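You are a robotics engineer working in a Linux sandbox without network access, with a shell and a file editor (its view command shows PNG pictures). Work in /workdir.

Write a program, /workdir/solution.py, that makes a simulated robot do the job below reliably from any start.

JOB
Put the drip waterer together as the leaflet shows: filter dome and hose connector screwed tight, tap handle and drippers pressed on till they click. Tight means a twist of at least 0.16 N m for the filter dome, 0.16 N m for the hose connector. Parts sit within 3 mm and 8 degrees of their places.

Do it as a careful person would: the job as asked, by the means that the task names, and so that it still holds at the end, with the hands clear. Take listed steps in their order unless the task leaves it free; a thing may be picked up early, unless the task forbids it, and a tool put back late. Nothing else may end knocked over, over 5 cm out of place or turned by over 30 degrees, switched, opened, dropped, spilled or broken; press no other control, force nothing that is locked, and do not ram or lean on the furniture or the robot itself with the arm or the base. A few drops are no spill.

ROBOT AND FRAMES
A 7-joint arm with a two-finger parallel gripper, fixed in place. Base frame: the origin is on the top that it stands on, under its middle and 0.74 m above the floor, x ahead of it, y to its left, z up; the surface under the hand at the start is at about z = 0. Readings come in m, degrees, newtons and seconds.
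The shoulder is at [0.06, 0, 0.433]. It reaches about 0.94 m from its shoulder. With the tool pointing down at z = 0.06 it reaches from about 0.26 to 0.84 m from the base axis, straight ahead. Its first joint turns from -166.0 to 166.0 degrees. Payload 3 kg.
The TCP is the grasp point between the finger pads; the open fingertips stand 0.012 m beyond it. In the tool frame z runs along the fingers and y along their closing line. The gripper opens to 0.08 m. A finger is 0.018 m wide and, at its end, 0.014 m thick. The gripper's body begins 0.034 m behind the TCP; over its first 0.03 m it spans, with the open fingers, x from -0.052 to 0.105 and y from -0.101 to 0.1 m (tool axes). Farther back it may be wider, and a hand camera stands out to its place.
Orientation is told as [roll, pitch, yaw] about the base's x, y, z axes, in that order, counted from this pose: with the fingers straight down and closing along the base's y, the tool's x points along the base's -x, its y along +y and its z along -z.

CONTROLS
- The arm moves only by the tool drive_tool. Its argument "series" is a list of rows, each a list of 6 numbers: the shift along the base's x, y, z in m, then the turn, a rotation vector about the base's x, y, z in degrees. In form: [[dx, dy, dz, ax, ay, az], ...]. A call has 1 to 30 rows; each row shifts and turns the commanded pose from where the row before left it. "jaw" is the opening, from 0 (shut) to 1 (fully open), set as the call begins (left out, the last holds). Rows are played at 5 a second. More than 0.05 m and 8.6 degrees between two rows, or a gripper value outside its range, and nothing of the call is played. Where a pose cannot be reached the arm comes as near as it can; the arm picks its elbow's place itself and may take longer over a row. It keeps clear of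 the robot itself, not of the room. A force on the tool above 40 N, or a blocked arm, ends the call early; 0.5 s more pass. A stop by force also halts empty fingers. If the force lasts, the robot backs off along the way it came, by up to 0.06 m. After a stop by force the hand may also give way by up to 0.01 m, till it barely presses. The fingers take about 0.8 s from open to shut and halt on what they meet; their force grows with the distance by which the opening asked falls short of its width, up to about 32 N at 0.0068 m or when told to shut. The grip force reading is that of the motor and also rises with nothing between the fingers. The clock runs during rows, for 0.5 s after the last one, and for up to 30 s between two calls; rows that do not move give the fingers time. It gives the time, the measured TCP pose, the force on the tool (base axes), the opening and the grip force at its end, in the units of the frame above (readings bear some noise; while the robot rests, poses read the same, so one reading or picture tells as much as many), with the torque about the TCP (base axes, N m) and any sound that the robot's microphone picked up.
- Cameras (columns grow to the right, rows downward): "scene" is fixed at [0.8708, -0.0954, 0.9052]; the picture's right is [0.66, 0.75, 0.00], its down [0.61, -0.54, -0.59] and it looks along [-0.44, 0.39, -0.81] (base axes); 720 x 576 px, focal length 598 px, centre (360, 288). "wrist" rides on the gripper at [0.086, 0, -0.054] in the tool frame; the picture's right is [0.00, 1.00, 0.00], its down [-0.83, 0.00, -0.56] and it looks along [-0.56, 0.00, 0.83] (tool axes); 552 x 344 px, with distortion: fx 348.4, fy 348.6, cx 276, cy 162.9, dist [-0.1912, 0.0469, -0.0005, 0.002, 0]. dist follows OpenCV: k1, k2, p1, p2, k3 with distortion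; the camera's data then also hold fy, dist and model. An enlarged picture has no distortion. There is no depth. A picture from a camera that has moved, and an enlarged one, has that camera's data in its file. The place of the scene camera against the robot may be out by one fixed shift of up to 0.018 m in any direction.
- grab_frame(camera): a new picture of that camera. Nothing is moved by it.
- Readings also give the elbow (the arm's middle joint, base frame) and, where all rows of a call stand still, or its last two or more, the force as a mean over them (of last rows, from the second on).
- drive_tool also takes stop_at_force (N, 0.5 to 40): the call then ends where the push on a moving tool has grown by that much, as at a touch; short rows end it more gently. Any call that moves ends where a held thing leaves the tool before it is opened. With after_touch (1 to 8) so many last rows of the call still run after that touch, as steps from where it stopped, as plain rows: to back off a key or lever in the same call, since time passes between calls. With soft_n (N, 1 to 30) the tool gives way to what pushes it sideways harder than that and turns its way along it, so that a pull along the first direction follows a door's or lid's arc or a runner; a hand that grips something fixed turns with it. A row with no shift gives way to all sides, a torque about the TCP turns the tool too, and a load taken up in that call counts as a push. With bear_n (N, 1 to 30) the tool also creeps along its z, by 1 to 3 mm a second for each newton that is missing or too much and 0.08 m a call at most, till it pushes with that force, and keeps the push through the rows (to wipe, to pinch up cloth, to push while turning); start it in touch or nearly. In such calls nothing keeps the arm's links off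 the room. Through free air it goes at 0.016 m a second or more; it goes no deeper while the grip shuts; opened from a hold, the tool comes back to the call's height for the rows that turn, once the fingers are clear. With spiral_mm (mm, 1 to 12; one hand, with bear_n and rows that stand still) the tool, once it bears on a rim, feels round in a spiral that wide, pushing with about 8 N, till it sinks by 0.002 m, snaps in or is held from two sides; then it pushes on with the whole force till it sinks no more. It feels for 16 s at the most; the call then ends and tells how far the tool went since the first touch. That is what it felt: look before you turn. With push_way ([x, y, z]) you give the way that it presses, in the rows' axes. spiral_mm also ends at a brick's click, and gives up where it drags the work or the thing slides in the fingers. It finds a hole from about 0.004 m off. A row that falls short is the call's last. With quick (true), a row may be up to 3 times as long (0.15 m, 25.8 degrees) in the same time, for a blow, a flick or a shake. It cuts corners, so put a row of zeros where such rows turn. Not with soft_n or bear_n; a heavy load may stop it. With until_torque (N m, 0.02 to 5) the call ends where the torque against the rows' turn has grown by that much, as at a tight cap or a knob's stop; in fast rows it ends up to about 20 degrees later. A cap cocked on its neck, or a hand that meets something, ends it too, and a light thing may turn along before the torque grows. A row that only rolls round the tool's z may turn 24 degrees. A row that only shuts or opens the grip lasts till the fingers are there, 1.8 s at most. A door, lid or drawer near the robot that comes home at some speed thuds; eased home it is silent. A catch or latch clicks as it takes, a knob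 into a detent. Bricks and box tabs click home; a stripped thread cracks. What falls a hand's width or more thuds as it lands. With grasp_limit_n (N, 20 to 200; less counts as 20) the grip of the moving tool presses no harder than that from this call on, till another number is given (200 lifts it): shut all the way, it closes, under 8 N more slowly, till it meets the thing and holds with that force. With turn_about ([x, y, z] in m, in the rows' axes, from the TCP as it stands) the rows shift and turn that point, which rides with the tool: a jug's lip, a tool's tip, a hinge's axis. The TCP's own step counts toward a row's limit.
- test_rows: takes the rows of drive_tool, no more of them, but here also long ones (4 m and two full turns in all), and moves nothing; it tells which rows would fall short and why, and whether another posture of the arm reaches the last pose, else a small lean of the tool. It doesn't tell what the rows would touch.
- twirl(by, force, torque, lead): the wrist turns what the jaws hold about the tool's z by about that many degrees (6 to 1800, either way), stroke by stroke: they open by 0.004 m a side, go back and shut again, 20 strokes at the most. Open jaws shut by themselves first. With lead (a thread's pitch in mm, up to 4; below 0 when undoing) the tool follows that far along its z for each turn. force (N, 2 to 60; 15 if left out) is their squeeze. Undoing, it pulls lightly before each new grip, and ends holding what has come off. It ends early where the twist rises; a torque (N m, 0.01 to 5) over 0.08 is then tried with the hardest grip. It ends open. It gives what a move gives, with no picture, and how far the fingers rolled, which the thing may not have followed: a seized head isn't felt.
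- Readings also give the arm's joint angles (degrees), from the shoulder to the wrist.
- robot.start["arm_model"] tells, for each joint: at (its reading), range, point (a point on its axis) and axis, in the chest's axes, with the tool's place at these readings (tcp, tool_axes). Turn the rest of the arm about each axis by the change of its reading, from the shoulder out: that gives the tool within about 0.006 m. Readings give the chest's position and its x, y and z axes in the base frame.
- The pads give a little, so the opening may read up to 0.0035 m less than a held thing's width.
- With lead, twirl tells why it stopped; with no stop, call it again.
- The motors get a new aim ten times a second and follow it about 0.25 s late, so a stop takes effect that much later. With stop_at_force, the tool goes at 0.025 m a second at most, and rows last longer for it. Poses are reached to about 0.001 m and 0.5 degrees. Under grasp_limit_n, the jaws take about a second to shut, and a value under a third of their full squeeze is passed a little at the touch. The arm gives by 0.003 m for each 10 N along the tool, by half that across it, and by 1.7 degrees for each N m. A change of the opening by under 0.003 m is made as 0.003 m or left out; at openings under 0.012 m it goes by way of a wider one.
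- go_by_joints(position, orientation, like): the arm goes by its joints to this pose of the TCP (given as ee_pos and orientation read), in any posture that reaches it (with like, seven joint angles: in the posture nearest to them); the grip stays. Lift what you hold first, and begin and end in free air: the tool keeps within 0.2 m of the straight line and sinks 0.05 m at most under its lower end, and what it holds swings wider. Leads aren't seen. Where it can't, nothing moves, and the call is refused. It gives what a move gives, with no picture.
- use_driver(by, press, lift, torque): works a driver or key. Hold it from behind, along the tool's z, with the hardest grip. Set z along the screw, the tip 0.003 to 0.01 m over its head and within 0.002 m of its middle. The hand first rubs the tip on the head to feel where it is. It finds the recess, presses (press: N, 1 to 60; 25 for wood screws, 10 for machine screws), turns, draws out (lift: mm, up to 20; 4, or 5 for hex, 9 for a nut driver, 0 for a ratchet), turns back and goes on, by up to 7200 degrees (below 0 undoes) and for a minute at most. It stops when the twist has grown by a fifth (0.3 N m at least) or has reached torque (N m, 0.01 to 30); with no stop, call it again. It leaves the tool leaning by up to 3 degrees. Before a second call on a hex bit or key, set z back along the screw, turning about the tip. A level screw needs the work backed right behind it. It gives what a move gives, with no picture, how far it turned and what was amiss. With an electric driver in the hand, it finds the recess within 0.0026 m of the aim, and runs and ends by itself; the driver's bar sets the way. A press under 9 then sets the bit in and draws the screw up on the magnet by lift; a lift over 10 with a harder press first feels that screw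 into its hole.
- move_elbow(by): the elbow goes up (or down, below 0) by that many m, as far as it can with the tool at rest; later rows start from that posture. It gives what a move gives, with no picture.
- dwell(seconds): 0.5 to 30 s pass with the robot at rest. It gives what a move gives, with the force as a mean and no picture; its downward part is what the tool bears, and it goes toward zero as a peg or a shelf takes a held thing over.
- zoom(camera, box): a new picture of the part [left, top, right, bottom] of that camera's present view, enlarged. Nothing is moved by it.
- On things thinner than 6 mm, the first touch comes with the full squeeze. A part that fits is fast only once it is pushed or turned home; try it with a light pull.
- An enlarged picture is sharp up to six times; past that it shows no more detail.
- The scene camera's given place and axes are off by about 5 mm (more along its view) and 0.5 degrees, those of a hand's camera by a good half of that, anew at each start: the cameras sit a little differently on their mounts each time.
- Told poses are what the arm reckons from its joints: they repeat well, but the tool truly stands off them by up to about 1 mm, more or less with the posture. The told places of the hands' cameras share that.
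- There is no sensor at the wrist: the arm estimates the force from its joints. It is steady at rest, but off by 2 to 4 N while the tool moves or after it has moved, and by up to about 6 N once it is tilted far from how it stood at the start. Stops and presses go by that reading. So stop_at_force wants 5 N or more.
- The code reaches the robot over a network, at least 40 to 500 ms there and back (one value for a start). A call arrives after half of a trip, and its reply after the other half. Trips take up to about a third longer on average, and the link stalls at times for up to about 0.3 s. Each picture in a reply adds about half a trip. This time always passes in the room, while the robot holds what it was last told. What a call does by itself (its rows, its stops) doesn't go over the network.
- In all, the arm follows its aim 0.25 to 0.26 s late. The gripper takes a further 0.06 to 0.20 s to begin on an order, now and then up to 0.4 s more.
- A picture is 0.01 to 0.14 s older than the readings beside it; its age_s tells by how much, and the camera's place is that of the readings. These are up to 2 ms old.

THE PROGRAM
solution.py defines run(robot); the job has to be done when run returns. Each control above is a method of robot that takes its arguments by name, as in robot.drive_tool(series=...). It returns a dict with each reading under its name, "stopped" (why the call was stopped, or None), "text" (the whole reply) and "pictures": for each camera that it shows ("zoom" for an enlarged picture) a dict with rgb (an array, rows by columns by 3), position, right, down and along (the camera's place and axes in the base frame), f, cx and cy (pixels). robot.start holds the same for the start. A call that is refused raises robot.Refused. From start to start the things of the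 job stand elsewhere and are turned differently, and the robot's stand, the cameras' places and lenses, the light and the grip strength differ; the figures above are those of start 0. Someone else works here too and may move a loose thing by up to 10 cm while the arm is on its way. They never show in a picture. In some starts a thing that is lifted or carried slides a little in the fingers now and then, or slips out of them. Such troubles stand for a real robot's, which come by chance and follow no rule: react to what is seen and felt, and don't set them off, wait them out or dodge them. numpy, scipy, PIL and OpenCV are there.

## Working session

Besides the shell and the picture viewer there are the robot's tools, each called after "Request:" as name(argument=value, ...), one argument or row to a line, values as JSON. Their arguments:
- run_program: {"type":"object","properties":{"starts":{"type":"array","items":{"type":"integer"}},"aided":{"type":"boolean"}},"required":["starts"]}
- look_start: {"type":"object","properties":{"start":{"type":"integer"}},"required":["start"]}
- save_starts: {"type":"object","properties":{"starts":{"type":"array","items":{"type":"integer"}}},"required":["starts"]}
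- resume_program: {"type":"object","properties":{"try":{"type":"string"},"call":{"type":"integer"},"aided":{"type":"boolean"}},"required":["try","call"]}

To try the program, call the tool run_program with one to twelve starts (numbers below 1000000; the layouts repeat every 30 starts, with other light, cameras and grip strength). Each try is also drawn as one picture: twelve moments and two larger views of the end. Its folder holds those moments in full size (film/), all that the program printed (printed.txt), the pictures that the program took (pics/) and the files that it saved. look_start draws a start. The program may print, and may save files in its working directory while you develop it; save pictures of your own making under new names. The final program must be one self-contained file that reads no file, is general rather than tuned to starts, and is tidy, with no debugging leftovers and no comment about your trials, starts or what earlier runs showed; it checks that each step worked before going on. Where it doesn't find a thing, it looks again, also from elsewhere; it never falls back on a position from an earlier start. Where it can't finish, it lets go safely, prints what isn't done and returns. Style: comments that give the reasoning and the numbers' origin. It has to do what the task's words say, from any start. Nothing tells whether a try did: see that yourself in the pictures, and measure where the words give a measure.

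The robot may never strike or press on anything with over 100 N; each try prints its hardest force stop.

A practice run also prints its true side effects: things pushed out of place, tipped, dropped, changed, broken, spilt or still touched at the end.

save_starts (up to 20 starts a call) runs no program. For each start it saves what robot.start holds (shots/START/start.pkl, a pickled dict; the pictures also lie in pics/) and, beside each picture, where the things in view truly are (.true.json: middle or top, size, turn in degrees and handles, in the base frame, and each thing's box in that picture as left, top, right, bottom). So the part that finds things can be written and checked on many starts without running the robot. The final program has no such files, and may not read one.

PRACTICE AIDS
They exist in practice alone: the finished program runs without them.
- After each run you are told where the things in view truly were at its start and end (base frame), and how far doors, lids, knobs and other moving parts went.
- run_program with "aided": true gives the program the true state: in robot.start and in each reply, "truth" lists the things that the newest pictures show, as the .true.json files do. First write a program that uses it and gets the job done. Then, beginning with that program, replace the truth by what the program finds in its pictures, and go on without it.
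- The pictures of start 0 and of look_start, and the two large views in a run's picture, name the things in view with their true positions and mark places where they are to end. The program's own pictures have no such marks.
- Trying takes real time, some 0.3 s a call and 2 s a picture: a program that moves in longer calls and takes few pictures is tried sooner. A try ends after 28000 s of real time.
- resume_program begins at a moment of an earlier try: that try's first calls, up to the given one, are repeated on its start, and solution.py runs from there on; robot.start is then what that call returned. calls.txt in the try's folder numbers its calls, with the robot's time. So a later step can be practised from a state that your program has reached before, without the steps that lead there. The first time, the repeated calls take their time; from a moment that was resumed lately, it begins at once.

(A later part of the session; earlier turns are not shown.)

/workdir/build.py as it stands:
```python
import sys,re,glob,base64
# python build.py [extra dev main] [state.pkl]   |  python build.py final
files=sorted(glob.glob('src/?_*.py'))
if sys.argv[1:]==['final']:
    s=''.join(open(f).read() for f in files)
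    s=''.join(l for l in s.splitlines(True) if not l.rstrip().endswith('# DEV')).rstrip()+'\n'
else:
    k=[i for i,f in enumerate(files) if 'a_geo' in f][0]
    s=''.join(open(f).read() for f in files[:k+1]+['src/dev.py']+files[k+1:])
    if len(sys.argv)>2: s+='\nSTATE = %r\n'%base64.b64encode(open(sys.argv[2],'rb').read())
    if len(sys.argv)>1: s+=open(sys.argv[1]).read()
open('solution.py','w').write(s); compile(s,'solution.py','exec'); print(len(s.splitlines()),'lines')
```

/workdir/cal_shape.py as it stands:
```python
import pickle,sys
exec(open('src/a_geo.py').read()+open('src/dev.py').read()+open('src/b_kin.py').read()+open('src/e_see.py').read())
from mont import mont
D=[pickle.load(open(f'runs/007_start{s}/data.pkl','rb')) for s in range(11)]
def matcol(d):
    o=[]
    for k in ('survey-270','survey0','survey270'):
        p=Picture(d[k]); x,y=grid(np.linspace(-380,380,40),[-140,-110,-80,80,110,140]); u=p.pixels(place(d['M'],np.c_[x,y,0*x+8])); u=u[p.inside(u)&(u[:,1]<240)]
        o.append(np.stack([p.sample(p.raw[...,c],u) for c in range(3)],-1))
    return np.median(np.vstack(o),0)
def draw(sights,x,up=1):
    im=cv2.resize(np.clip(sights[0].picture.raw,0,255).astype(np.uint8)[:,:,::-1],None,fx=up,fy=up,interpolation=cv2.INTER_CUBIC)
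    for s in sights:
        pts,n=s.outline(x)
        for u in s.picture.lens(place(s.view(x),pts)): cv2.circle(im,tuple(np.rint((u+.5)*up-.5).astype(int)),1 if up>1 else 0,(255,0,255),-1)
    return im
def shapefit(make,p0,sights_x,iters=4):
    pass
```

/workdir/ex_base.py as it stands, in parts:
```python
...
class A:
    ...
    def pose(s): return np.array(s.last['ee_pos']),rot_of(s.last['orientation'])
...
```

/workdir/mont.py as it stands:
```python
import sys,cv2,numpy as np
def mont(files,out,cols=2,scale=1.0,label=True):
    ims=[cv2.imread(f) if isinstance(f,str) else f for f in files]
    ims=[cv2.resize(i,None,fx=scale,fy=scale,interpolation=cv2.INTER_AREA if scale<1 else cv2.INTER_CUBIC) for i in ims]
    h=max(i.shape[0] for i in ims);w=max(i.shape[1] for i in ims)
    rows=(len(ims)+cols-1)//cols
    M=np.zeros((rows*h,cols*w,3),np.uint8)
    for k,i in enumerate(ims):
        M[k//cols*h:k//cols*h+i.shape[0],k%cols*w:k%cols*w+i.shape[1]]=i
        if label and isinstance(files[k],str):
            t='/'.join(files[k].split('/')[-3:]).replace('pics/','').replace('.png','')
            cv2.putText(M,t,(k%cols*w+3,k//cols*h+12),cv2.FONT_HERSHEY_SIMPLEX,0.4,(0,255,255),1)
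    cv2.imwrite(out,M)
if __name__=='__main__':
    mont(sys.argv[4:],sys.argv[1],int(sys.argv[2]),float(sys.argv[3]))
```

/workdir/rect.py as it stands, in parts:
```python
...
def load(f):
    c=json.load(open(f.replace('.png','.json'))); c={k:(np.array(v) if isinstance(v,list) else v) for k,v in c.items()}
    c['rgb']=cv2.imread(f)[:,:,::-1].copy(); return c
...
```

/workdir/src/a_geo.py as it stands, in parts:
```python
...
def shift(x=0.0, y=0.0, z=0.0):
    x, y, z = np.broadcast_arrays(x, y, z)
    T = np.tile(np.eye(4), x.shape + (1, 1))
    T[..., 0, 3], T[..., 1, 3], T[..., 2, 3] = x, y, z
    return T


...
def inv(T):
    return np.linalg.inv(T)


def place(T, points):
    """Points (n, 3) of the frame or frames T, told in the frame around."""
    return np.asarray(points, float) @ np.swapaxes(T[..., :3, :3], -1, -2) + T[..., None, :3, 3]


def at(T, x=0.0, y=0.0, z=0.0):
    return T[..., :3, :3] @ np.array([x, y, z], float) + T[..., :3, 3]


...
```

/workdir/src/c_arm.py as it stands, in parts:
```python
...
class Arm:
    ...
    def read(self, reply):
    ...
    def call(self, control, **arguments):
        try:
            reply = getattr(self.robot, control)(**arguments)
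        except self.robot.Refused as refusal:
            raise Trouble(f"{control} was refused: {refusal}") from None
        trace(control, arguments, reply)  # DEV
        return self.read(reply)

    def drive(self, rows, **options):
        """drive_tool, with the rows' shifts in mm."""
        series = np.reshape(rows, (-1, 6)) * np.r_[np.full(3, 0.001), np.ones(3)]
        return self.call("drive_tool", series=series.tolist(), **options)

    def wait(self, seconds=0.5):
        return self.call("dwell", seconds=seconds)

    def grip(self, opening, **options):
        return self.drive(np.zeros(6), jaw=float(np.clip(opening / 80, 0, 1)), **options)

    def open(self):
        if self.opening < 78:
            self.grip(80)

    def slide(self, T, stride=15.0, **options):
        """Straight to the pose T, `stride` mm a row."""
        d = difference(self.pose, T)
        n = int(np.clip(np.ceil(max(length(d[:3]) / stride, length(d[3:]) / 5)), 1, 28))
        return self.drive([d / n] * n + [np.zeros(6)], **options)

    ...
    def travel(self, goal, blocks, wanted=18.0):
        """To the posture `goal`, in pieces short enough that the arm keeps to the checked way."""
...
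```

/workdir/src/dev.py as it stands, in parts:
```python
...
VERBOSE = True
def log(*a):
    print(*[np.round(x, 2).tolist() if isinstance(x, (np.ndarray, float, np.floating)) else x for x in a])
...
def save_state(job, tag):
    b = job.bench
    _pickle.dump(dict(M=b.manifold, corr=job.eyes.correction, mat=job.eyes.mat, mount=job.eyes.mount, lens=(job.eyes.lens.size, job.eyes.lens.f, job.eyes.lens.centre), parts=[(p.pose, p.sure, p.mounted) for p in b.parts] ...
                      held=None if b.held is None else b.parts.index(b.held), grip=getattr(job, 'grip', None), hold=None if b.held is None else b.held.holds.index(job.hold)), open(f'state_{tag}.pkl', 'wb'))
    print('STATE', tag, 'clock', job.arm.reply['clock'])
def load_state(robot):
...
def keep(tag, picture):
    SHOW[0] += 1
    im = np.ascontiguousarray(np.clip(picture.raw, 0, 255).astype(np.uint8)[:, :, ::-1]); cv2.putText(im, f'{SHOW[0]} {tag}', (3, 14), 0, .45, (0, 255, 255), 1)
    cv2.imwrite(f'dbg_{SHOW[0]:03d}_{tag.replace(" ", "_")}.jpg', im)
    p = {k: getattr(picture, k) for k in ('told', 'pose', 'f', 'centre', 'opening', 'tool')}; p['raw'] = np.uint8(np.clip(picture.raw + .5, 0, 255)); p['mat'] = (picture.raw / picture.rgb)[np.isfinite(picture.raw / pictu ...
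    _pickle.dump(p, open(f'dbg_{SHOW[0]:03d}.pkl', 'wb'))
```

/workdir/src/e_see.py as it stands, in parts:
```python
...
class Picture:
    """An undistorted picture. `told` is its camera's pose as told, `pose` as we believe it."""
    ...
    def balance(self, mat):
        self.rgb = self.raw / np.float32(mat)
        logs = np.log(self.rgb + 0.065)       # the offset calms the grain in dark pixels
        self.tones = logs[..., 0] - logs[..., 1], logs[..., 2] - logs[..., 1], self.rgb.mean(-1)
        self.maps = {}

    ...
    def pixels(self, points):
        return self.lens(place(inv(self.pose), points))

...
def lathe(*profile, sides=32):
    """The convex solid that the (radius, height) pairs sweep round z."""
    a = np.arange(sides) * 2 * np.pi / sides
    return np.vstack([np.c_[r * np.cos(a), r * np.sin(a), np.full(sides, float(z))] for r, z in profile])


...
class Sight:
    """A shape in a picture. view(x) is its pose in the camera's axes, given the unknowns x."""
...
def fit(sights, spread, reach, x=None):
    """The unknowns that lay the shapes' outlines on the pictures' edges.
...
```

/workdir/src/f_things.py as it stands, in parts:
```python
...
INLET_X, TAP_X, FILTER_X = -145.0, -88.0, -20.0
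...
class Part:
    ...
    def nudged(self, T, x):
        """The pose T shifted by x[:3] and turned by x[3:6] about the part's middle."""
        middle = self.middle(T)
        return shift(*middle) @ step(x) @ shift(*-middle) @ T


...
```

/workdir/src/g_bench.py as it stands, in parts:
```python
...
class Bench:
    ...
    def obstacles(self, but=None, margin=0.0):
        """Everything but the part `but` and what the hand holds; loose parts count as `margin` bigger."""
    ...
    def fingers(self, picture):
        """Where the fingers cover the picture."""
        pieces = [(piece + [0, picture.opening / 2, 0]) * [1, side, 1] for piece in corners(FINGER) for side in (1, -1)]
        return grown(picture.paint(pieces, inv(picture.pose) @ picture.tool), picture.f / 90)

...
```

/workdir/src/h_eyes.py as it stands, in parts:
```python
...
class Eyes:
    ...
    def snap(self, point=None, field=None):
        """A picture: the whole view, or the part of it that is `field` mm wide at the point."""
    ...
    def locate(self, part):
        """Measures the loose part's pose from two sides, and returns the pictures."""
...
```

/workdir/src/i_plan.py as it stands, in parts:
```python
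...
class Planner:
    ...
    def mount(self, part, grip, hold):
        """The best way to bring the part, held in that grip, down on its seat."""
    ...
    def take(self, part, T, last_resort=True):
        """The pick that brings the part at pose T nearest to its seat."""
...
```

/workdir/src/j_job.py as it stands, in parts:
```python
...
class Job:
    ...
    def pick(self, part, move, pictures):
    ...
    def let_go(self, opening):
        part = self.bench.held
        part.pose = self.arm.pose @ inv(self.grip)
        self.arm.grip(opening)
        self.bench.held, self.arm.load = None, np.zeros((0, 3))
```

```bash
cd /workdir; cat > lg.py <<'EOF'
import sys,re
# compact view of printed.txt: python lg.py run [from_clock] [to_clock] ; skips go_by/dwell lines unless -a
a=[x for x in sys.argv[1:] if x[0]!='-']; t0=float(a[1]) if len(a)>1 else 0; t1=float(a[2]) if len(a)>2 else 1e9; t=0
for l in open(f'runs/{a[0]}/printed.txt'):
    l=l.rstrip()
    if l.startswith('   . '):
        t=float(l.split()[1])
        if '-q' in sys.argv or ('-a' not in sys.argv and l.split()[2] in('go_by','dwell') and 'stopped' not in l): continue
        l=re.sub(r'\["stopped.*','',l); l=re.sub(r'the force on the tool changed.*','F',l); l=l.replace('0.0, ','0,').replace(', ',',').replace('-0,','0,').replace("'",'')
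    if t0<=t<=t1: print(l[:330])
EOF
python lg.py 008_start0 0 146; ls runs/008_start0; python mont.py v/a.png 4 0.7 runs/008_start0/dbg_*{ring_5,hover,near,down,after}*.jpg 2>&1 | tail -1; python - <<'EOF'
import glob,sys
sys.path.insert(0,'/workdir')
from mont import mont
mont([f for f in sorted(glob.glob('/workdir/runs/008_start0/dbg*.jpg')) if 'refine' not in f],'/workdir/v/a.png',4,0.7,False)
EOF
```

```text
manifold score 62.29
manifold score 43.12
calibration [-0.44, -0.64, -6.88, -0.17, 0.28, 0.36] [-4.49, 0.53, -0.1, -0.0] 0.29 [0.84, 1.0, 0.98, 1.0, 0.87, 1.0, 0.81, 1.0, 0.99, 0.0, 1.0, 0.0]
STATE survey clock 57.1
sealing ring 0.94 [191.17, 371.11, 20.5]
filter cartridge 0.85 [141.19, 427.81, 32.0]
filter dome 0.93 [83.52, 384.19, 37.5]
hose connector 0.71 [254.93, 230.47, 21.29]
tap handle 0.92 [692.0, 203.58, 15.62]
red dripper 0.84 [722.18, 319.92, 17.69]
black dripper 0.72 [704.65, 412.35, 17.69]
green dripper 0.77 [822.04, 364.49, 17.69]
white dripper 0.77 [787.88, 411.23, 17.69]
   guess sealing ring 0.98 [0.96, 0.96] [190.09, 370.6, 20.95] 0.16
located sealing ring [190.09, 370.6, 20.95] tilt 0.16 heading -139.99
   . 66.8 drive [0,0,0,0,0,0.0] {jaw: 0.85} [173.0,360.4,123.8] [0.3,0.2,30.1] F [0.6,-0.2,-1.8] T [0.05,0.07,-0.02] w 68.1 0.0
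recheck [0.96, 0.94, 1.0] [0.31, -0.01, -0.04, 0.04, 0.05, 0.64]
   . 72.6 drive [1.0,-0.1,-28.3,-0.2,0.1,0.5]  [190.3,370.7,40.6] [0.2,-0.1,120.9] F [-1.1,-1.4,-1.3] T [0.1,-0.12,-0.08] w 68.1 0.0
   . 73.9 drive [0.1,-0.1,-11.7,0.2,-0.3,0.1] {stop_at_force: 8} [190.4,370.3,28.8] [-0.4,0.2,120.9] F [-0.2,1.1,-2.2] T [-0.13,-0.05,-0.02] w 68.1 0.0
pick error [-0.01, 0.27, 0.11, 0.11, 0.37, 0.15]
   . 75.1 drive [0,0,0,0,0,0.0] {jaw: 0.7125,grasp_limit_n: 20} [190.4,370.3,28.9] [-0.4,0.2,120.9] F [-0.2,1.2,-2.3] T [-0.14,-0.05,-0.02] w 57.0 0.0
   . 77.7 drive [0,0,0,0,0,0.0] {jaw: 0.66875,grasp_limit_n: 20} [190.4,370.3,28.8] [-0.4,0.2,120.9] F [-0.2,1.2,-2.2] T [-0.13,-0.06,-0.02] w 54.1 0.0
   . 80.0 drive [0,0,0,0,0,0.0] {jaw: 0.625,grasp_limit_n: 20} [190.5,370.2,28.9] [-0.4,0.2,120.9] F [-0.1,1.1,-2.2] T [-0.12,-0.05,-0.02] w 48.3 1.6
   . 83.1 drive [0,0,20,0,0,0.0]  [190,370.5,49.0] [-0.5,0.2,120.9] F [-1.6,-0.5,-2.3] T [0.03,-0.16,-0.17] w 51.1 0.1
STATE hover0 clock 90.5
   . 91.7 drive [0.5,0,-13.1,0,-0.1,-0.0]  [421.0,311.3,82.5] [-0.3,0.2,-135.1] F [-0.3,-1.6,-0.2] T [0.11,-0.04,-0.03] w 51.1 0.0
   . 95.2 drive [-0.3,-0.5,-18.1,0,-0.1,-0.0] {stop_at_force: 5} [420.7,309.9,67.0] [-0.2,0.2,-135.1] F [-0.2,-0.6,-1.8] T [0,-0.03,0.0] w 51.1 0.0 stopped in row 8: F
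foot [-20.05, -0.82, 56.6]
   . 97.6 drive [0,0,0,0,0,0.0] {jaw: 0.8} [420.8,309.9,66.9] [-0.2,0.2,-135.1] F [-0.3,-0.6,-2.0] T [0.02,-0.03,-0.01] w 64.2 0.0
   . 99.0 drive [0,0,40,0,0,0.0]  [421.0,310.1,106.7] [-0.3,0.2,-135.1] F [-0.4,0.3,-2.8] T [0.06,-0.04,-0.03] w 64.2 0.1
   . 101.3 drive [0,0,0,0,0,0.0] {jaw: 1.0} [421.0,310.1,106.7] [-0.3,0.2,-135.1] F [-0.4,0.2,-2.7] T [0.07,-0.03,-0.02] w 80.0 0.1
   guess filter cartridge 0.98 [0.97, 0.93] [137.55, 430.2, 31.06] 0.23
   guess filter cartridge 0.75 [0.16, 0.28] [126.57, 424.24, 18.34] 94.23
   guess filter cartridge 0.75 [0.28, 0.17] [139.42, 416.7, 18.34] 97.6
   guess filter cartridge 0.75 [0.2, 0.3] [127.12, 424.48, 17.99] 83.43
   guess filter cartridge 0.75 [0.29, 0.14] [138.8, 417.05, 18.6] 84.95
located filter cartridge [137.55, 430.2, 31.06] tilt 0.23 heading 31.74
   . 111.4 drive [0,0,0,0,0,0.0] {jaw: 0.475} [154.9,440.7,135.1] [0,0.1,-150.1] F [-0.7,1.2,-1.7] T [-0.06,-0.11,-0.07] w 38.2 0.0
recheck [0.95, 0.95, 0.99] [0.01, 0.02, 0.13, 0.13, -0.05, -1.22]
   . 115.3 drive [0.6,-0.8,-28.2,0.1,0.2,-1.1]  [137.6,429.8,59.0] [-0.3,-0.3,-154.0] F [-1.6,0.4,-1.3] T [-0.01,-0.22,0.02] w 38.2 0.1
   . 116.6 drive [0,0.4,-11.8,-0.1,-0.3,-0.1] {stop_at_force: 8} [138.1,429.9,47.5] [0.2,-0.1,-154.0] F [-0.4,-0.4,-1.5] T [0.06,-0.14,0.05] w 38.2 0.0
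pick error [-0.51, 0.26, -0.31, 0.24, 0.15, -0.14]
   . 118.2 drive [0,0,0,0,0,0.0] {jaw: 0,grasp_limit_n: 20} [137.9,430,47.5] [0.2,-0.1,-153.9] F [-0.4,-0.4,-1.5] T [0.05,-0.14,0.05] w 23.9 19.6
   . 119.5 drive [0,0,20,0,0,0.0]  [137.7,430.1,66.9] [0.2,-0.1,-153.9] F [0.2,-0.2,-1.7] T [0.01,-0.01,-0.03] w 23.9 19.2
STATE hover1 clock 124.6
   . 125.8 drive [0.7,0.2,-13.1,-0.1,-0.2,-0.1]  [420.8,311.0,112.1] [0.6,0.1,-149.7] F [-0.4,-0.5,-0.7] T [0.1,-0.1,-0.02] w 23.9 19.0
   . 128.6 drive [0,-0.4,-38.0,0.2,0.2,-0.1] {stop_at_force: 5} [420.5,310.2,105.7] [0.7,-0.1,-149.7] F [-0.7,-2.0,-1.2] T [-0.04,0.1,0.0] w 23.7 19.1 stopped in row 4: F
foot [-20.26, -0.49, 65.48]
   . 130.9 drive [0,0,0,0,0,0.0] {jaw: 0.425} [421.0,311.3,106.4] [0.5,0.4,-149.6] F [0.8,0.8,-0.5] T [-0.01,0.01,-0.08] w 33.8 0.0
   . 132.3 drive [0,0,40,0,0,0.0]  [420.9,310.8,146.4] [0.5,0.4,-149.6] F [0.4,0.3,0.7] T [-0.07,0.03,-0.05] w 33.8 0.0
   . 135.0 drive [0,0,0,0,0,0.0] {jaw: 1.0} [421.0,310.8,146.2] [0.5,0.4,-149.6] F [0.3,0.2,0.7] T [-0.06,0.03,-0.05] w 79.8 0.1
   guess filter dome 0.97 [0.84, 0.83] [79.11, 389.93, 36.12] 0.89
   guess filter dome 0.8 [0.33, 0.11] [79.03, 388.39, 30.79] 98.62
   guess filter dome 0.8 [0.13, 0.32] [78.6, 389.63, 30.78] 101.57
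   guess filter dome 0.77 [0.08, 0.31] [71.34, 390.31, 28.48] 93.48
   guess filter dome 0.77 [0.31, 0.13] [75.53, 384.14, 28.86] 88.12
located filter dome [79.11, 389.93, 36.12] tilt 0.89 heading 27.33
calls.txt
dbg_001_refine_sealing_ring.jpg
dbg_002_refine_sealing_ring.jpg
dbg_003.pkl
dbg_003_ring_57.jpg
dbg_004.pkl
dbg_004_ring_53.5.jpg
dbg_005.pkl
dbg_005_ring_50.jpg
dbg_006.pkl
dbg_006_hover.jpg
dbg_007.pkl
dbg_007_near.jpg
dbg_008.pkl
dbg_008_down.jpg
dbg_009.pkl
dbg_009_after.jpg
dbg_010_refine_filter_cartridge.jpg
dbg_011_refine_filter_cartridge.jpg
dbg_012_refine_filter_cartridge.jpg
dbg_013_refine_filter_cartridge.jpg
dbg_014_refine_filter_cartridge.jpg
dbg_015_refine_filter_cartridge.jpg
dbg_016.pkl
dbg_016_hover.jpg
dbg_017.pkl
dbg_017_near.jpg
dbg_018.pkl
dbg_018_down.jpg
dbg_019.pkl
dbg_019_after.jpg
dbg_020_refine_filter_dome.jpg
dbg_021_refine_filter_dome.jpg
dbg_022_refine_filter_dome.jpg
dbg_023_refine_filter_dome.jpg
dbg_024_refine_filter_dome.jpg
dbg_025_refine_filter_dome.jpg
dbg_026.pkl
dbg_026_hover.jpg
dbg_027.pkl
dbg_027_near.jpg
dbg_028.pkl
dbg_028_down.jpg
film
film.png
pics
printed.txt
solution.py
state_hover0.pkl
state_hover1.pkl
state_hover2.pkl
state_survey.pkl
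state_touch.pkl
```

View /workdir/v/a.png

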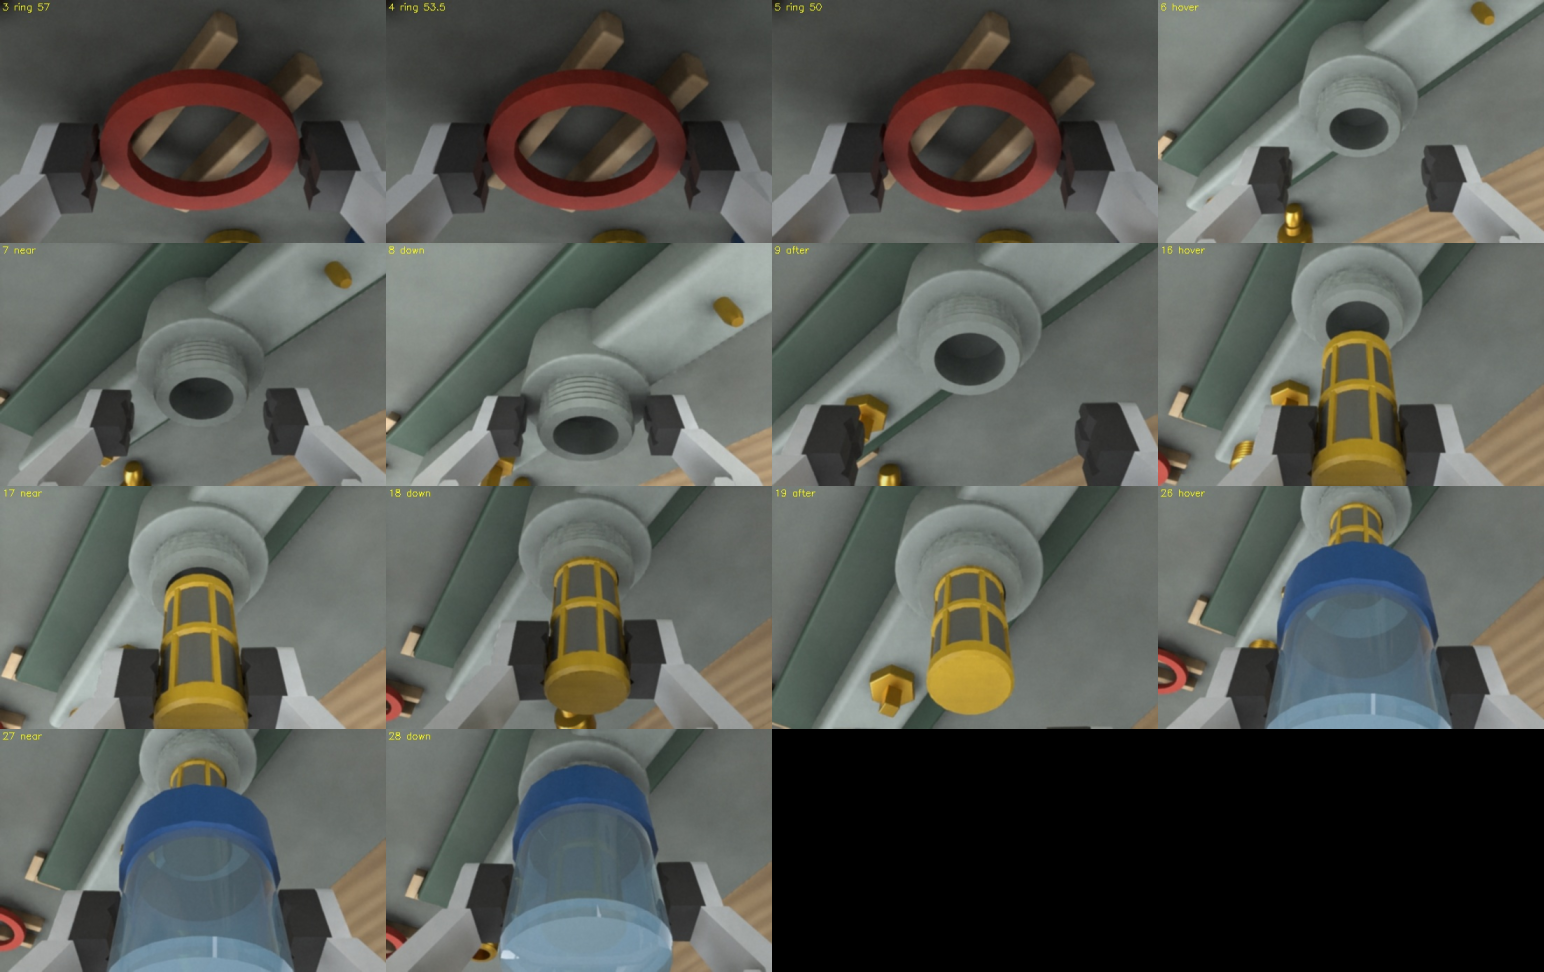

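```bash
cd /workdir; cat >> off.py <<'EOF'
def dbg(run,n):
    d=pickle.load(open(f'runs/{run}/dbg_{n:03d}.pkl','rb')); p=Picture.__new__(Picture)
    for k in ('told','pose','f','centre','opening','tool'): setattr(p,k,d[k])
    p.raw=np.float32(d['raw']);p.size=p.raw.shape[:2];p.balance(d['mat']);return p
def state(run,tag):
    st=pickle.load(open(f'runs/{run}/state_{tag}.pkl','rb'));b=Bench(st['M'])
    for p,v in zip(b.parts,st['parts']): p.pose,p.sure,p.mounted=v
    return st,b
def circles(p,T,cs,up=2):
    im=cv2.resize(np.clip(p.raw*1.3,0,255).astype(np.uint8)[:,:,::-1],None,fx=up,fy=up,interpolation=cv2.INTER_CUBIC)
    for r,z in cs:
        for u in p.pixels(place(T,lathe((r,z),sides=48))): cv2.circle(im,tuple(np.rint((u+.5)*up-.5).astype(int)),1,(255,0,255),-1)
    return im
EOF
cat > t1.py <<'EOF'
exec(open('off.py').read())
st,B=state('008_start0','survey');F=B.manifold@shift(FILTER_X)
p=dbg('008_start0',19);part=B.parts[1];T=F@shift(z=62)
S=[Sight(p,part.outline,'yellow',lambda x:inv(p.pose)@part.nudged(T,x),B.fingers(p))];x,sd=fit(S,[.5,.5,6,1,1,1],6);log(x,S[0].support)
cs=[(12.5,69),(18.5,69),(27.5,55),(12.5,56)]
mont([circles(dbg('008_start0',n),F,cs,1.4) for n in (6,8,9)]+[draw(S,x,1.4)],'v/a.png',2)
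EOF
python t1.py; grep -n "" runs/008_start0/calls.txt | sed -n '72,84p;148,154p' | cut -c1-150
```

```text
[-0.88, -0.35, 3.52, -1.67, 1.55, -0.16] 0.99
72:72 81.2 s dwell
73:73 81.3 s zoom
74:74 83.1 s drive_tool
75:75 85.7 s go_by_joints
76:76 88.1 s go_by_joints
77:77 89.4 s go_by_joints
78:78 90.5 s dwell
79:79 90.6 s zoom
80:80 91.7 s drive_tool
81:81 92.8 s dwell
82:82 92.9 s zoom
83:83 95.2 s drive_tool
84:84 96.3 s dwell
148:148 163.0 s dwell
149:149 163.1 s zoom
150:150 166.8 s drive_tool
151:151 168.0 s dwell
152:152 168.1 s zoom
```

View /workdir/v/a.png

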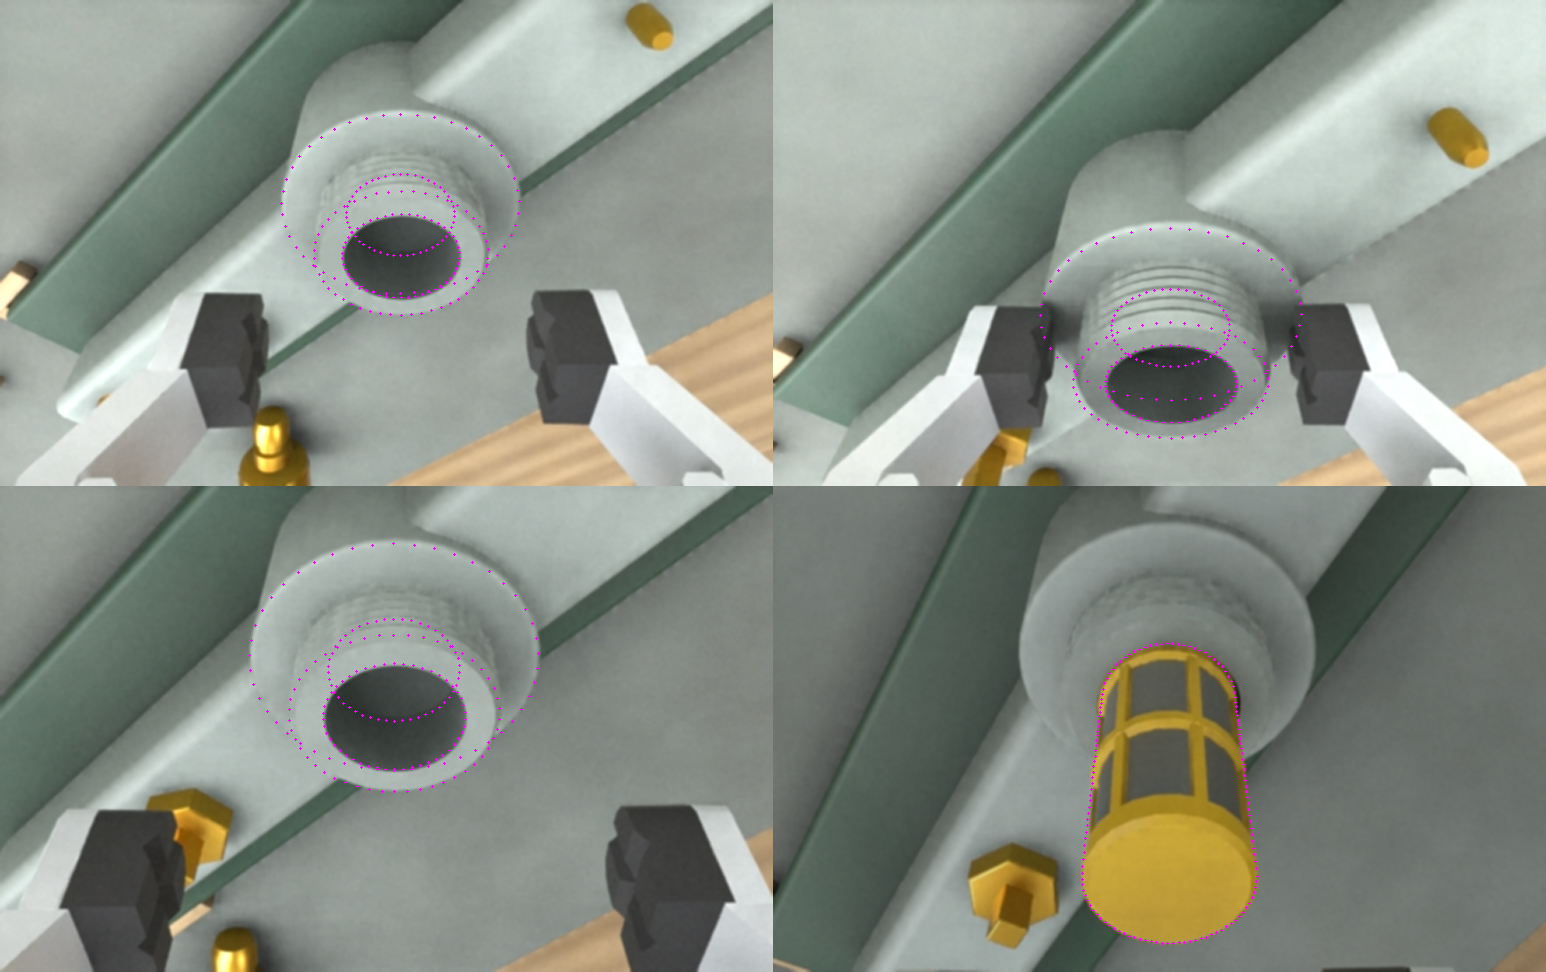

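View /workdir/runs/008_start0/film.png

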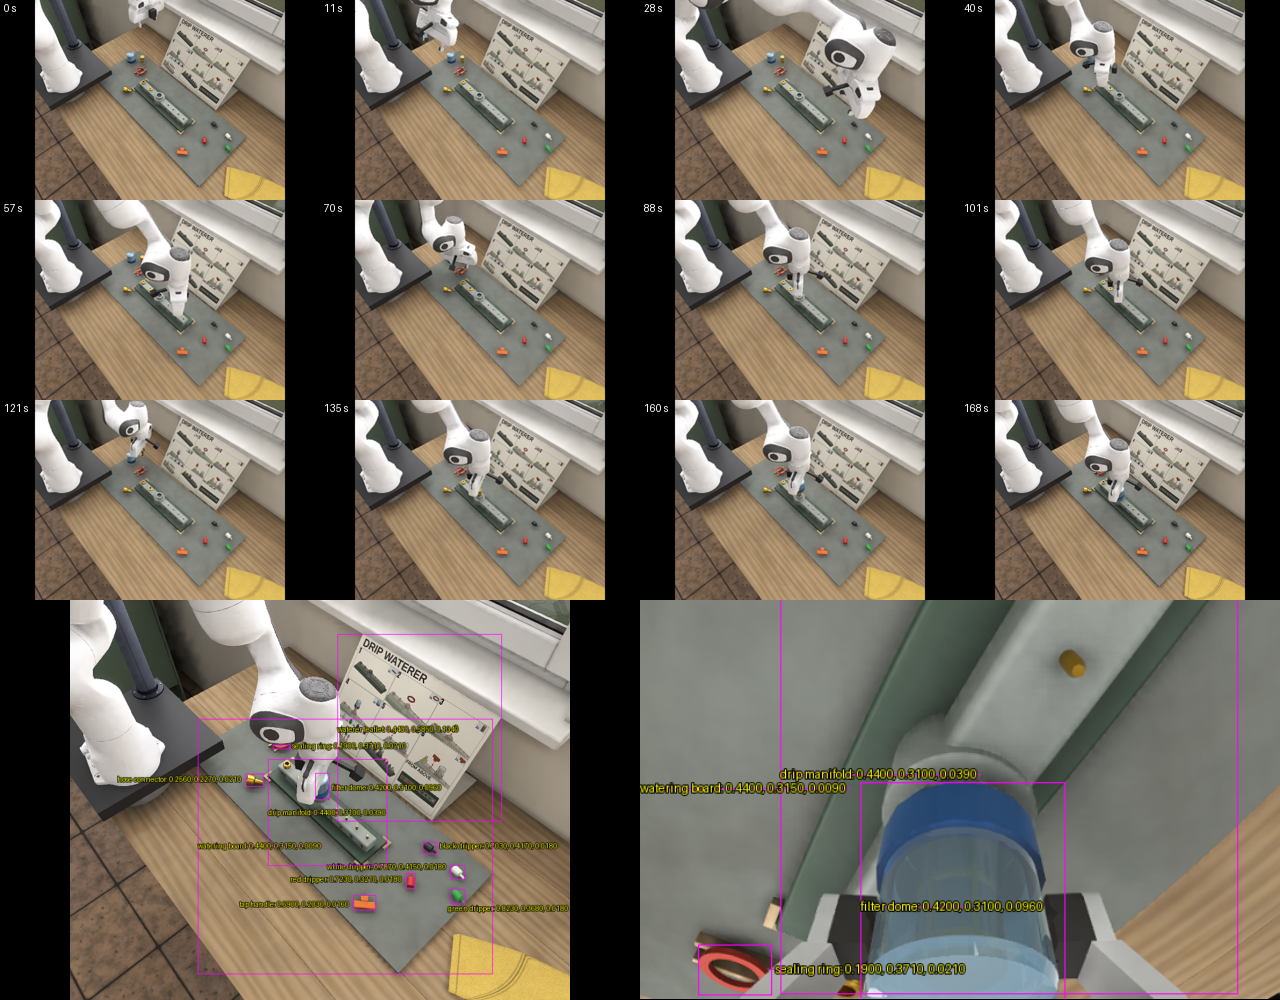

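```bash
cd /workdir; ls runs/002_start0/pics | tr '\n' ' '; python - <<'EOF'
import glob
from mont import mont
f=sorted(glob.glob('runs/002_start0/pics/*zoom*.png')); mont(f,'v/b.png',4,0.45)
EOF
```

```text
000_scene.json 000_scene.png 000_wrist.json 000_wrist.png 001_zoom.json 001_zoom.png 002_zoom.json 002_zoom.png 003_zoom.json 003_zoom.png 004_zoom.json 004_zoom.png 005_zoom.json 005_zoom.png 006_zoom.json 006_zoom.png 007_zoom.json 007_zoom.png 008_zoom.json 008_zoom.png 009_zoom.json 009_zoom.png 010_zoom.json 010_zoom.png 
```

View /workdir/v/b.png

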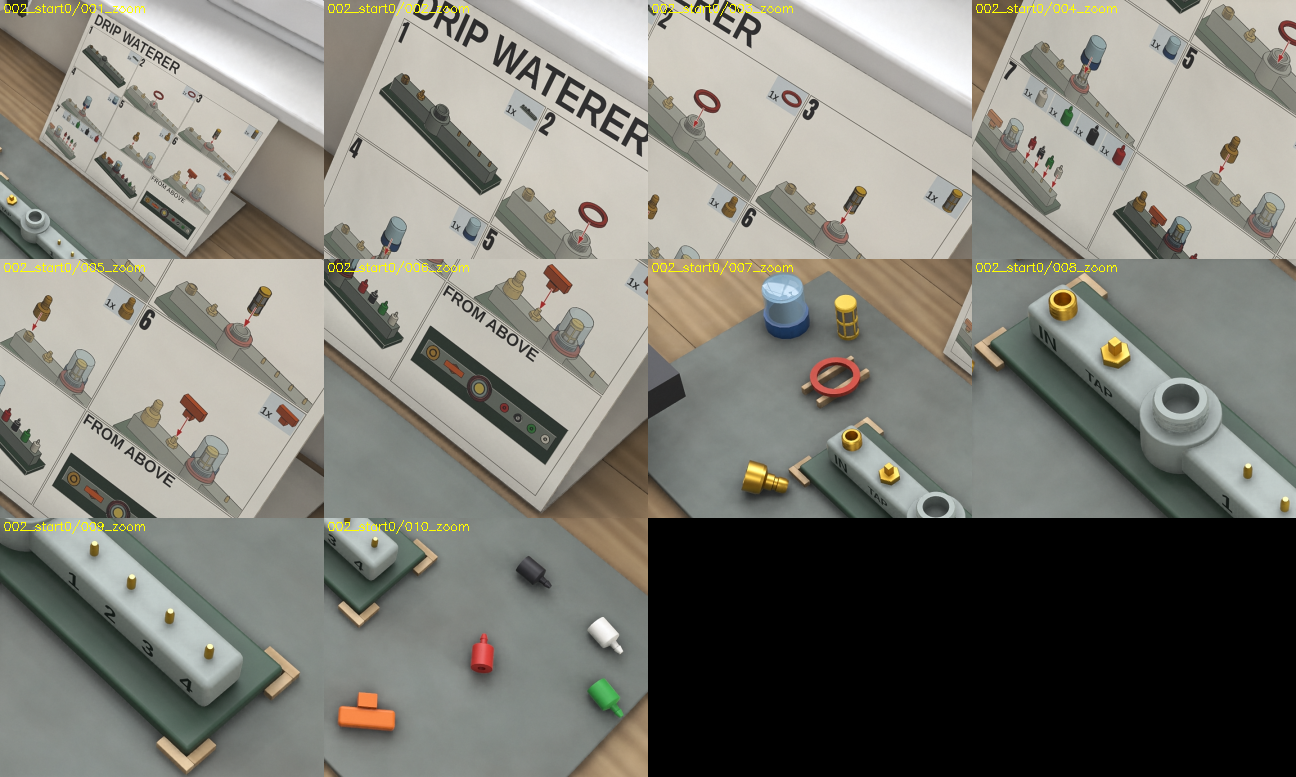

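```bash
cd /workdir; grep " 57.1 \| 57.[0-9] " runs/008_start0/calls.txt; cat > m1.py <<'EOF'
def run(robot):
    global VERBOSE
    job=load_state(robot)
    arm,eyes,bench,planner=job.arm,job.eyes,job.bench,job.planner
    ring=bench.parts[0]; ring.holds[0].backs=(2,); ring.seat=(FILTER_X,64,69); ring.rise=5
    def squeeze(part,hold):
        if part is ring:
            for w in (50,46,42):
                arm.grip(w,grasp_limit_n=20); arm.wait(); keep(f'ring {w}',eyes.snap(at(arm.pose,z=8),90))
                if arm.reply['finger_force']>4: break
        else: arm.grip(0,grasp_limit_n=20 if part.joint=='laid' else 200)
    job.squeeze=squeeze
    foot=lambda:log('foot',at(inv(bench.manifold)@arm.pose@inv(job.grip)))
    for part in bench.parts[:3]:
        pics=eyes.locate(part); m=planner.take(part,part.pose); job.pick(part,m,pics)
        m=planner.mount(part,job.grip,job.hold); arm.travel(m.start,bench.obstacles()); arm.wait()
        keep('hover',eyes.snap(at(arm.pose@inv(job.grip),z=0),120)); save_state(job,'hover%d'%bench.parts.index(part))
        arm.slide(shift(z=part.rise+3)@m.tool); arm.wait()
        arm.slide(shift(z=-2 if part is ring else -22)@m.tool,stride=3,stop_at_force=5)
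        foot(); arm.wait();keep('down',eyes.snap(at(arm.pose@inv(job.grip),z=10),120))
        if part is bench.parts[1]:
            for f in (8,14,20):
                arm.drive([np.zeros(6)]*10,bear_n=f); foot()
            keep('pushed',eyes.snap(at(arm.pose@inv(job.grip),z=10),120))
        if part.joint=='screwed':
            save_state(job,'touch')
            for k in range(3):
                r=arm.call('twirl',by=180,lead=2,torque=0.22); foot(); keep('twirled',eyes.snap(at(arm.pose@inv(job.grip),z=10),120))
            break
        job.let_go(job.hold.width+10); part.mounted=True
        arm.slide(shift(z=40)@arm.pose); arm.wait(); keep('after',eyes.snap(at(part.pose,z=10),120))
EOF
python build.py m1.py runs/008_start0/state_survey.pkl
```

```text
47 57.1 s dwell
48 57.2 s zoom
49 57.5 s zoom
1424 lines
```

Request:
resume_program(
  try="008_start0",
  call=47,
)

```text
start 0: the program ran to its end; ended at 220 s after 109 calls; force stops 0; side effects: none; picture: runs/009_start0/film.png
truly, at the start (base frame, m): sealing ring middle [0.19, 0.37, 0.021], turned 0.0 degrees; filter cartridge middle [0.138, 0.43, 0.032], turned 65.0 degrees; filter dome middle [0.079, 0.389, 0.038], turned -7.0 degrees; hose connector middle [0.255, 0.229, 0.021], turned 42.0 degrees; tap handle middle [0.69, 0.203, 0.016], turned 43.0 degrees; red dripper middle [0.72, 0.319, 0.018], turned 126.0 degrees; black dripper middle [0.703, 0.414, 0.018], turned 0.0 degrees; green dripper middle [0.823, 0.364, 0.018], turned -11.0 degrees; white dripper middle [0.787, 0.412, 0.018], turned -9.0 degrees; waterer leaflet middle [0.44, 0.585, 0.134], turned 0.0 degrees; drip manifold middle [0.44, 0.31, 0.039], turned 0.0 degrees; watering board middle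 [0.44, 0.315, 0.009], turned 0.0 degrees
truly, at the end (base frame, m): sealing ring middle [0.191, 0.371, 0.021], turned -10.0 degrees; filter dome middle [0.42, 0.31, 0.092], turned 169.0 degrees; hose connector middle [0.256, 0.227, 0.021], turned 17.0 degrees; tap handle middle [0.69, 0.203, 0.016], turned 43.0 degrees; red dripper middle [0.724, 0.321, 0.018], turned 28.0 degrees; black dripper middle [0.703, 0.417, 0.018], turned 98.0 degrees; green dripper middle [0.823, 0.368, 0.018], turned 87.0 degrees; white dripper middle [0.787, 0.415, 0.018], turned 89.0 degrees; drip manifold middle [0.44, 0.31, 0.039], turned 0.0 degrees; watering board middle [0.44, 0.315, 0.009], turned 0.0 degrees; waterer leaflet middle [0.44, 0.585, 0.134], turned 0.0 degrees
error [-0.15, 0.74, 0.58, -0.17, -0.03, 0.38]
   . 158.5 drive [0.0, 0.0, 0.0, 0.0, 0.0, 0.0] {'jaw': 0.0, 'grasp_limit_n': 200} [79.2, 388.2, 45.6] [-0.2, -0.4, -145.9] F [-1.5, 1.2, 0.3] T [-0.09, -0.13, -0.02] w 46.0 32.1  
   . 159.7 drive [0.0, 0.0, 20.0, 0.0, 0.0, 0.0]  [79.4, 388.0, 66.3] [-0.2, -0.4, -145.9] F [-0.9, 1.3, -0.1] T [-0.18, -0.06, -0.08] w 46.0 32.4  
   . 162.1 go_by dq 2.0  [253.6, 396.1, 135.2] [-0.1, -0.1, -147.9] F [0.5, 0.1, -2.2] T [-0.02, 0.02, -0.05] w 46.0 32.6  
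   . 163.6 go_by dq 4.1  [420.3, 309.7, 219.3] [-0.1, 0.1, -150.5] F [0.8, -1.2, -1.7] T [0.12, 0.0, 0.06] w 46.0 32.7  
   . 165.5 go_by dq 1.3  [421.0, 309.8, 159.7] [-0.1, 0.1, -150.4] F [-2.0, 0.9, -1.1] T [-0.17, -0.26, 0.04] w 46.0 32.0  
   . 166.6 dwell  {'seconds': 0.5} [420.8, 309.8, 159.6] [-0.1, 0.1, -150.4] F [-2.0, 0.9, -1.0] T [-0.17, -0.26, 0.04] w 46.0 32.4  
STATE hover2 clock 166.6
   . 167.8 drive [-0.2, -0.1, -13.4, 0.0, 0.1, 0.0]  [420.3, 309.2, 146.1] [-0.1, 0.1, -150.4] F [-0.2, 0.8, -0.9] T [-0.11, -0.05, 0.04] w 46.0 31.8  
   . 168.9 dwell  {'seconds': 0.5} [420.3, 309.2, 146.2] [-0.1, 0.1, -150.4] F [-0.2, 0.9, -0.9] T [-0.11, -0.06, 0.04] w 46.0 31.8  
   . 172.6 drive [0.3, 0.5, -68.0, 0.0, 0.1, 0.0] {'stop_at_force': 5} [420.5, 309.6, 104.7] [0.0, 0.1, -150.4] F [-1.5, 0.4, -1.3] T [-0.03, -0.18, -0.06] w 45.8 32.0 stopped in row 15: the force on the tool changed by as much as was asked; the commanded pose now lies on the row's line, as far along as the tool got ["stopped in row 15: the force on the tool changed by as much as was asked; the commanded pose now lies on the row's line, as far along as the tool got"]
foot [-20.03, -0.17, 65.48]
   . 173.7 dwell  {'seconds': 0.5} [420.5, 309.6, 104.7] [0.0, 0.1, -150.5] F [-1.3, 0.6, -1.4] T [-0.02, -0.18, -0.09] w 45.8 32.1  
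STATE touch clock 173.7
   . 182.1 twirl  {'by': 180, 'lead': 2, 'torque': 0.22} [420.8, 310.3, 103.7] [0.7, 0.1, 29.7] F [-1.1, -0.3, 0.1] T [0.0, -0.11, 0.01] w 69.7 0.1  ['fingers rolled: 180.0', 'strokes: 2']
foot [-19.93, -0.58, 64.47]
   . 200.8 twirl  {'by': 180, 'lead': 2, 'torque': 0.22} [420.5, 310.4, 102.5] [1.1, 0.2, 29.4] F [-0.4, -0.8, -0.9] T [0.01, -0.07, -0.04] w 69.7 0.1  ['fingers rolled: 180.0', 'strokes: 3']
foot [-20.43, -0.27, 63.27]
   . 219.5 twirl  {'by': 180, 'lead': 2, 'torque': 0.22} [421.0, 309.9, 101.2] [2.1, 0.6, 29.3] F [-0.4, 1.7, -1.1] T [-0.19, 0.0, 0.03] w 69.9 0.1  ['fingers rolled: 180.0', 'strokes: 3']
foot [-20.5, -0.3, 61.98]
```

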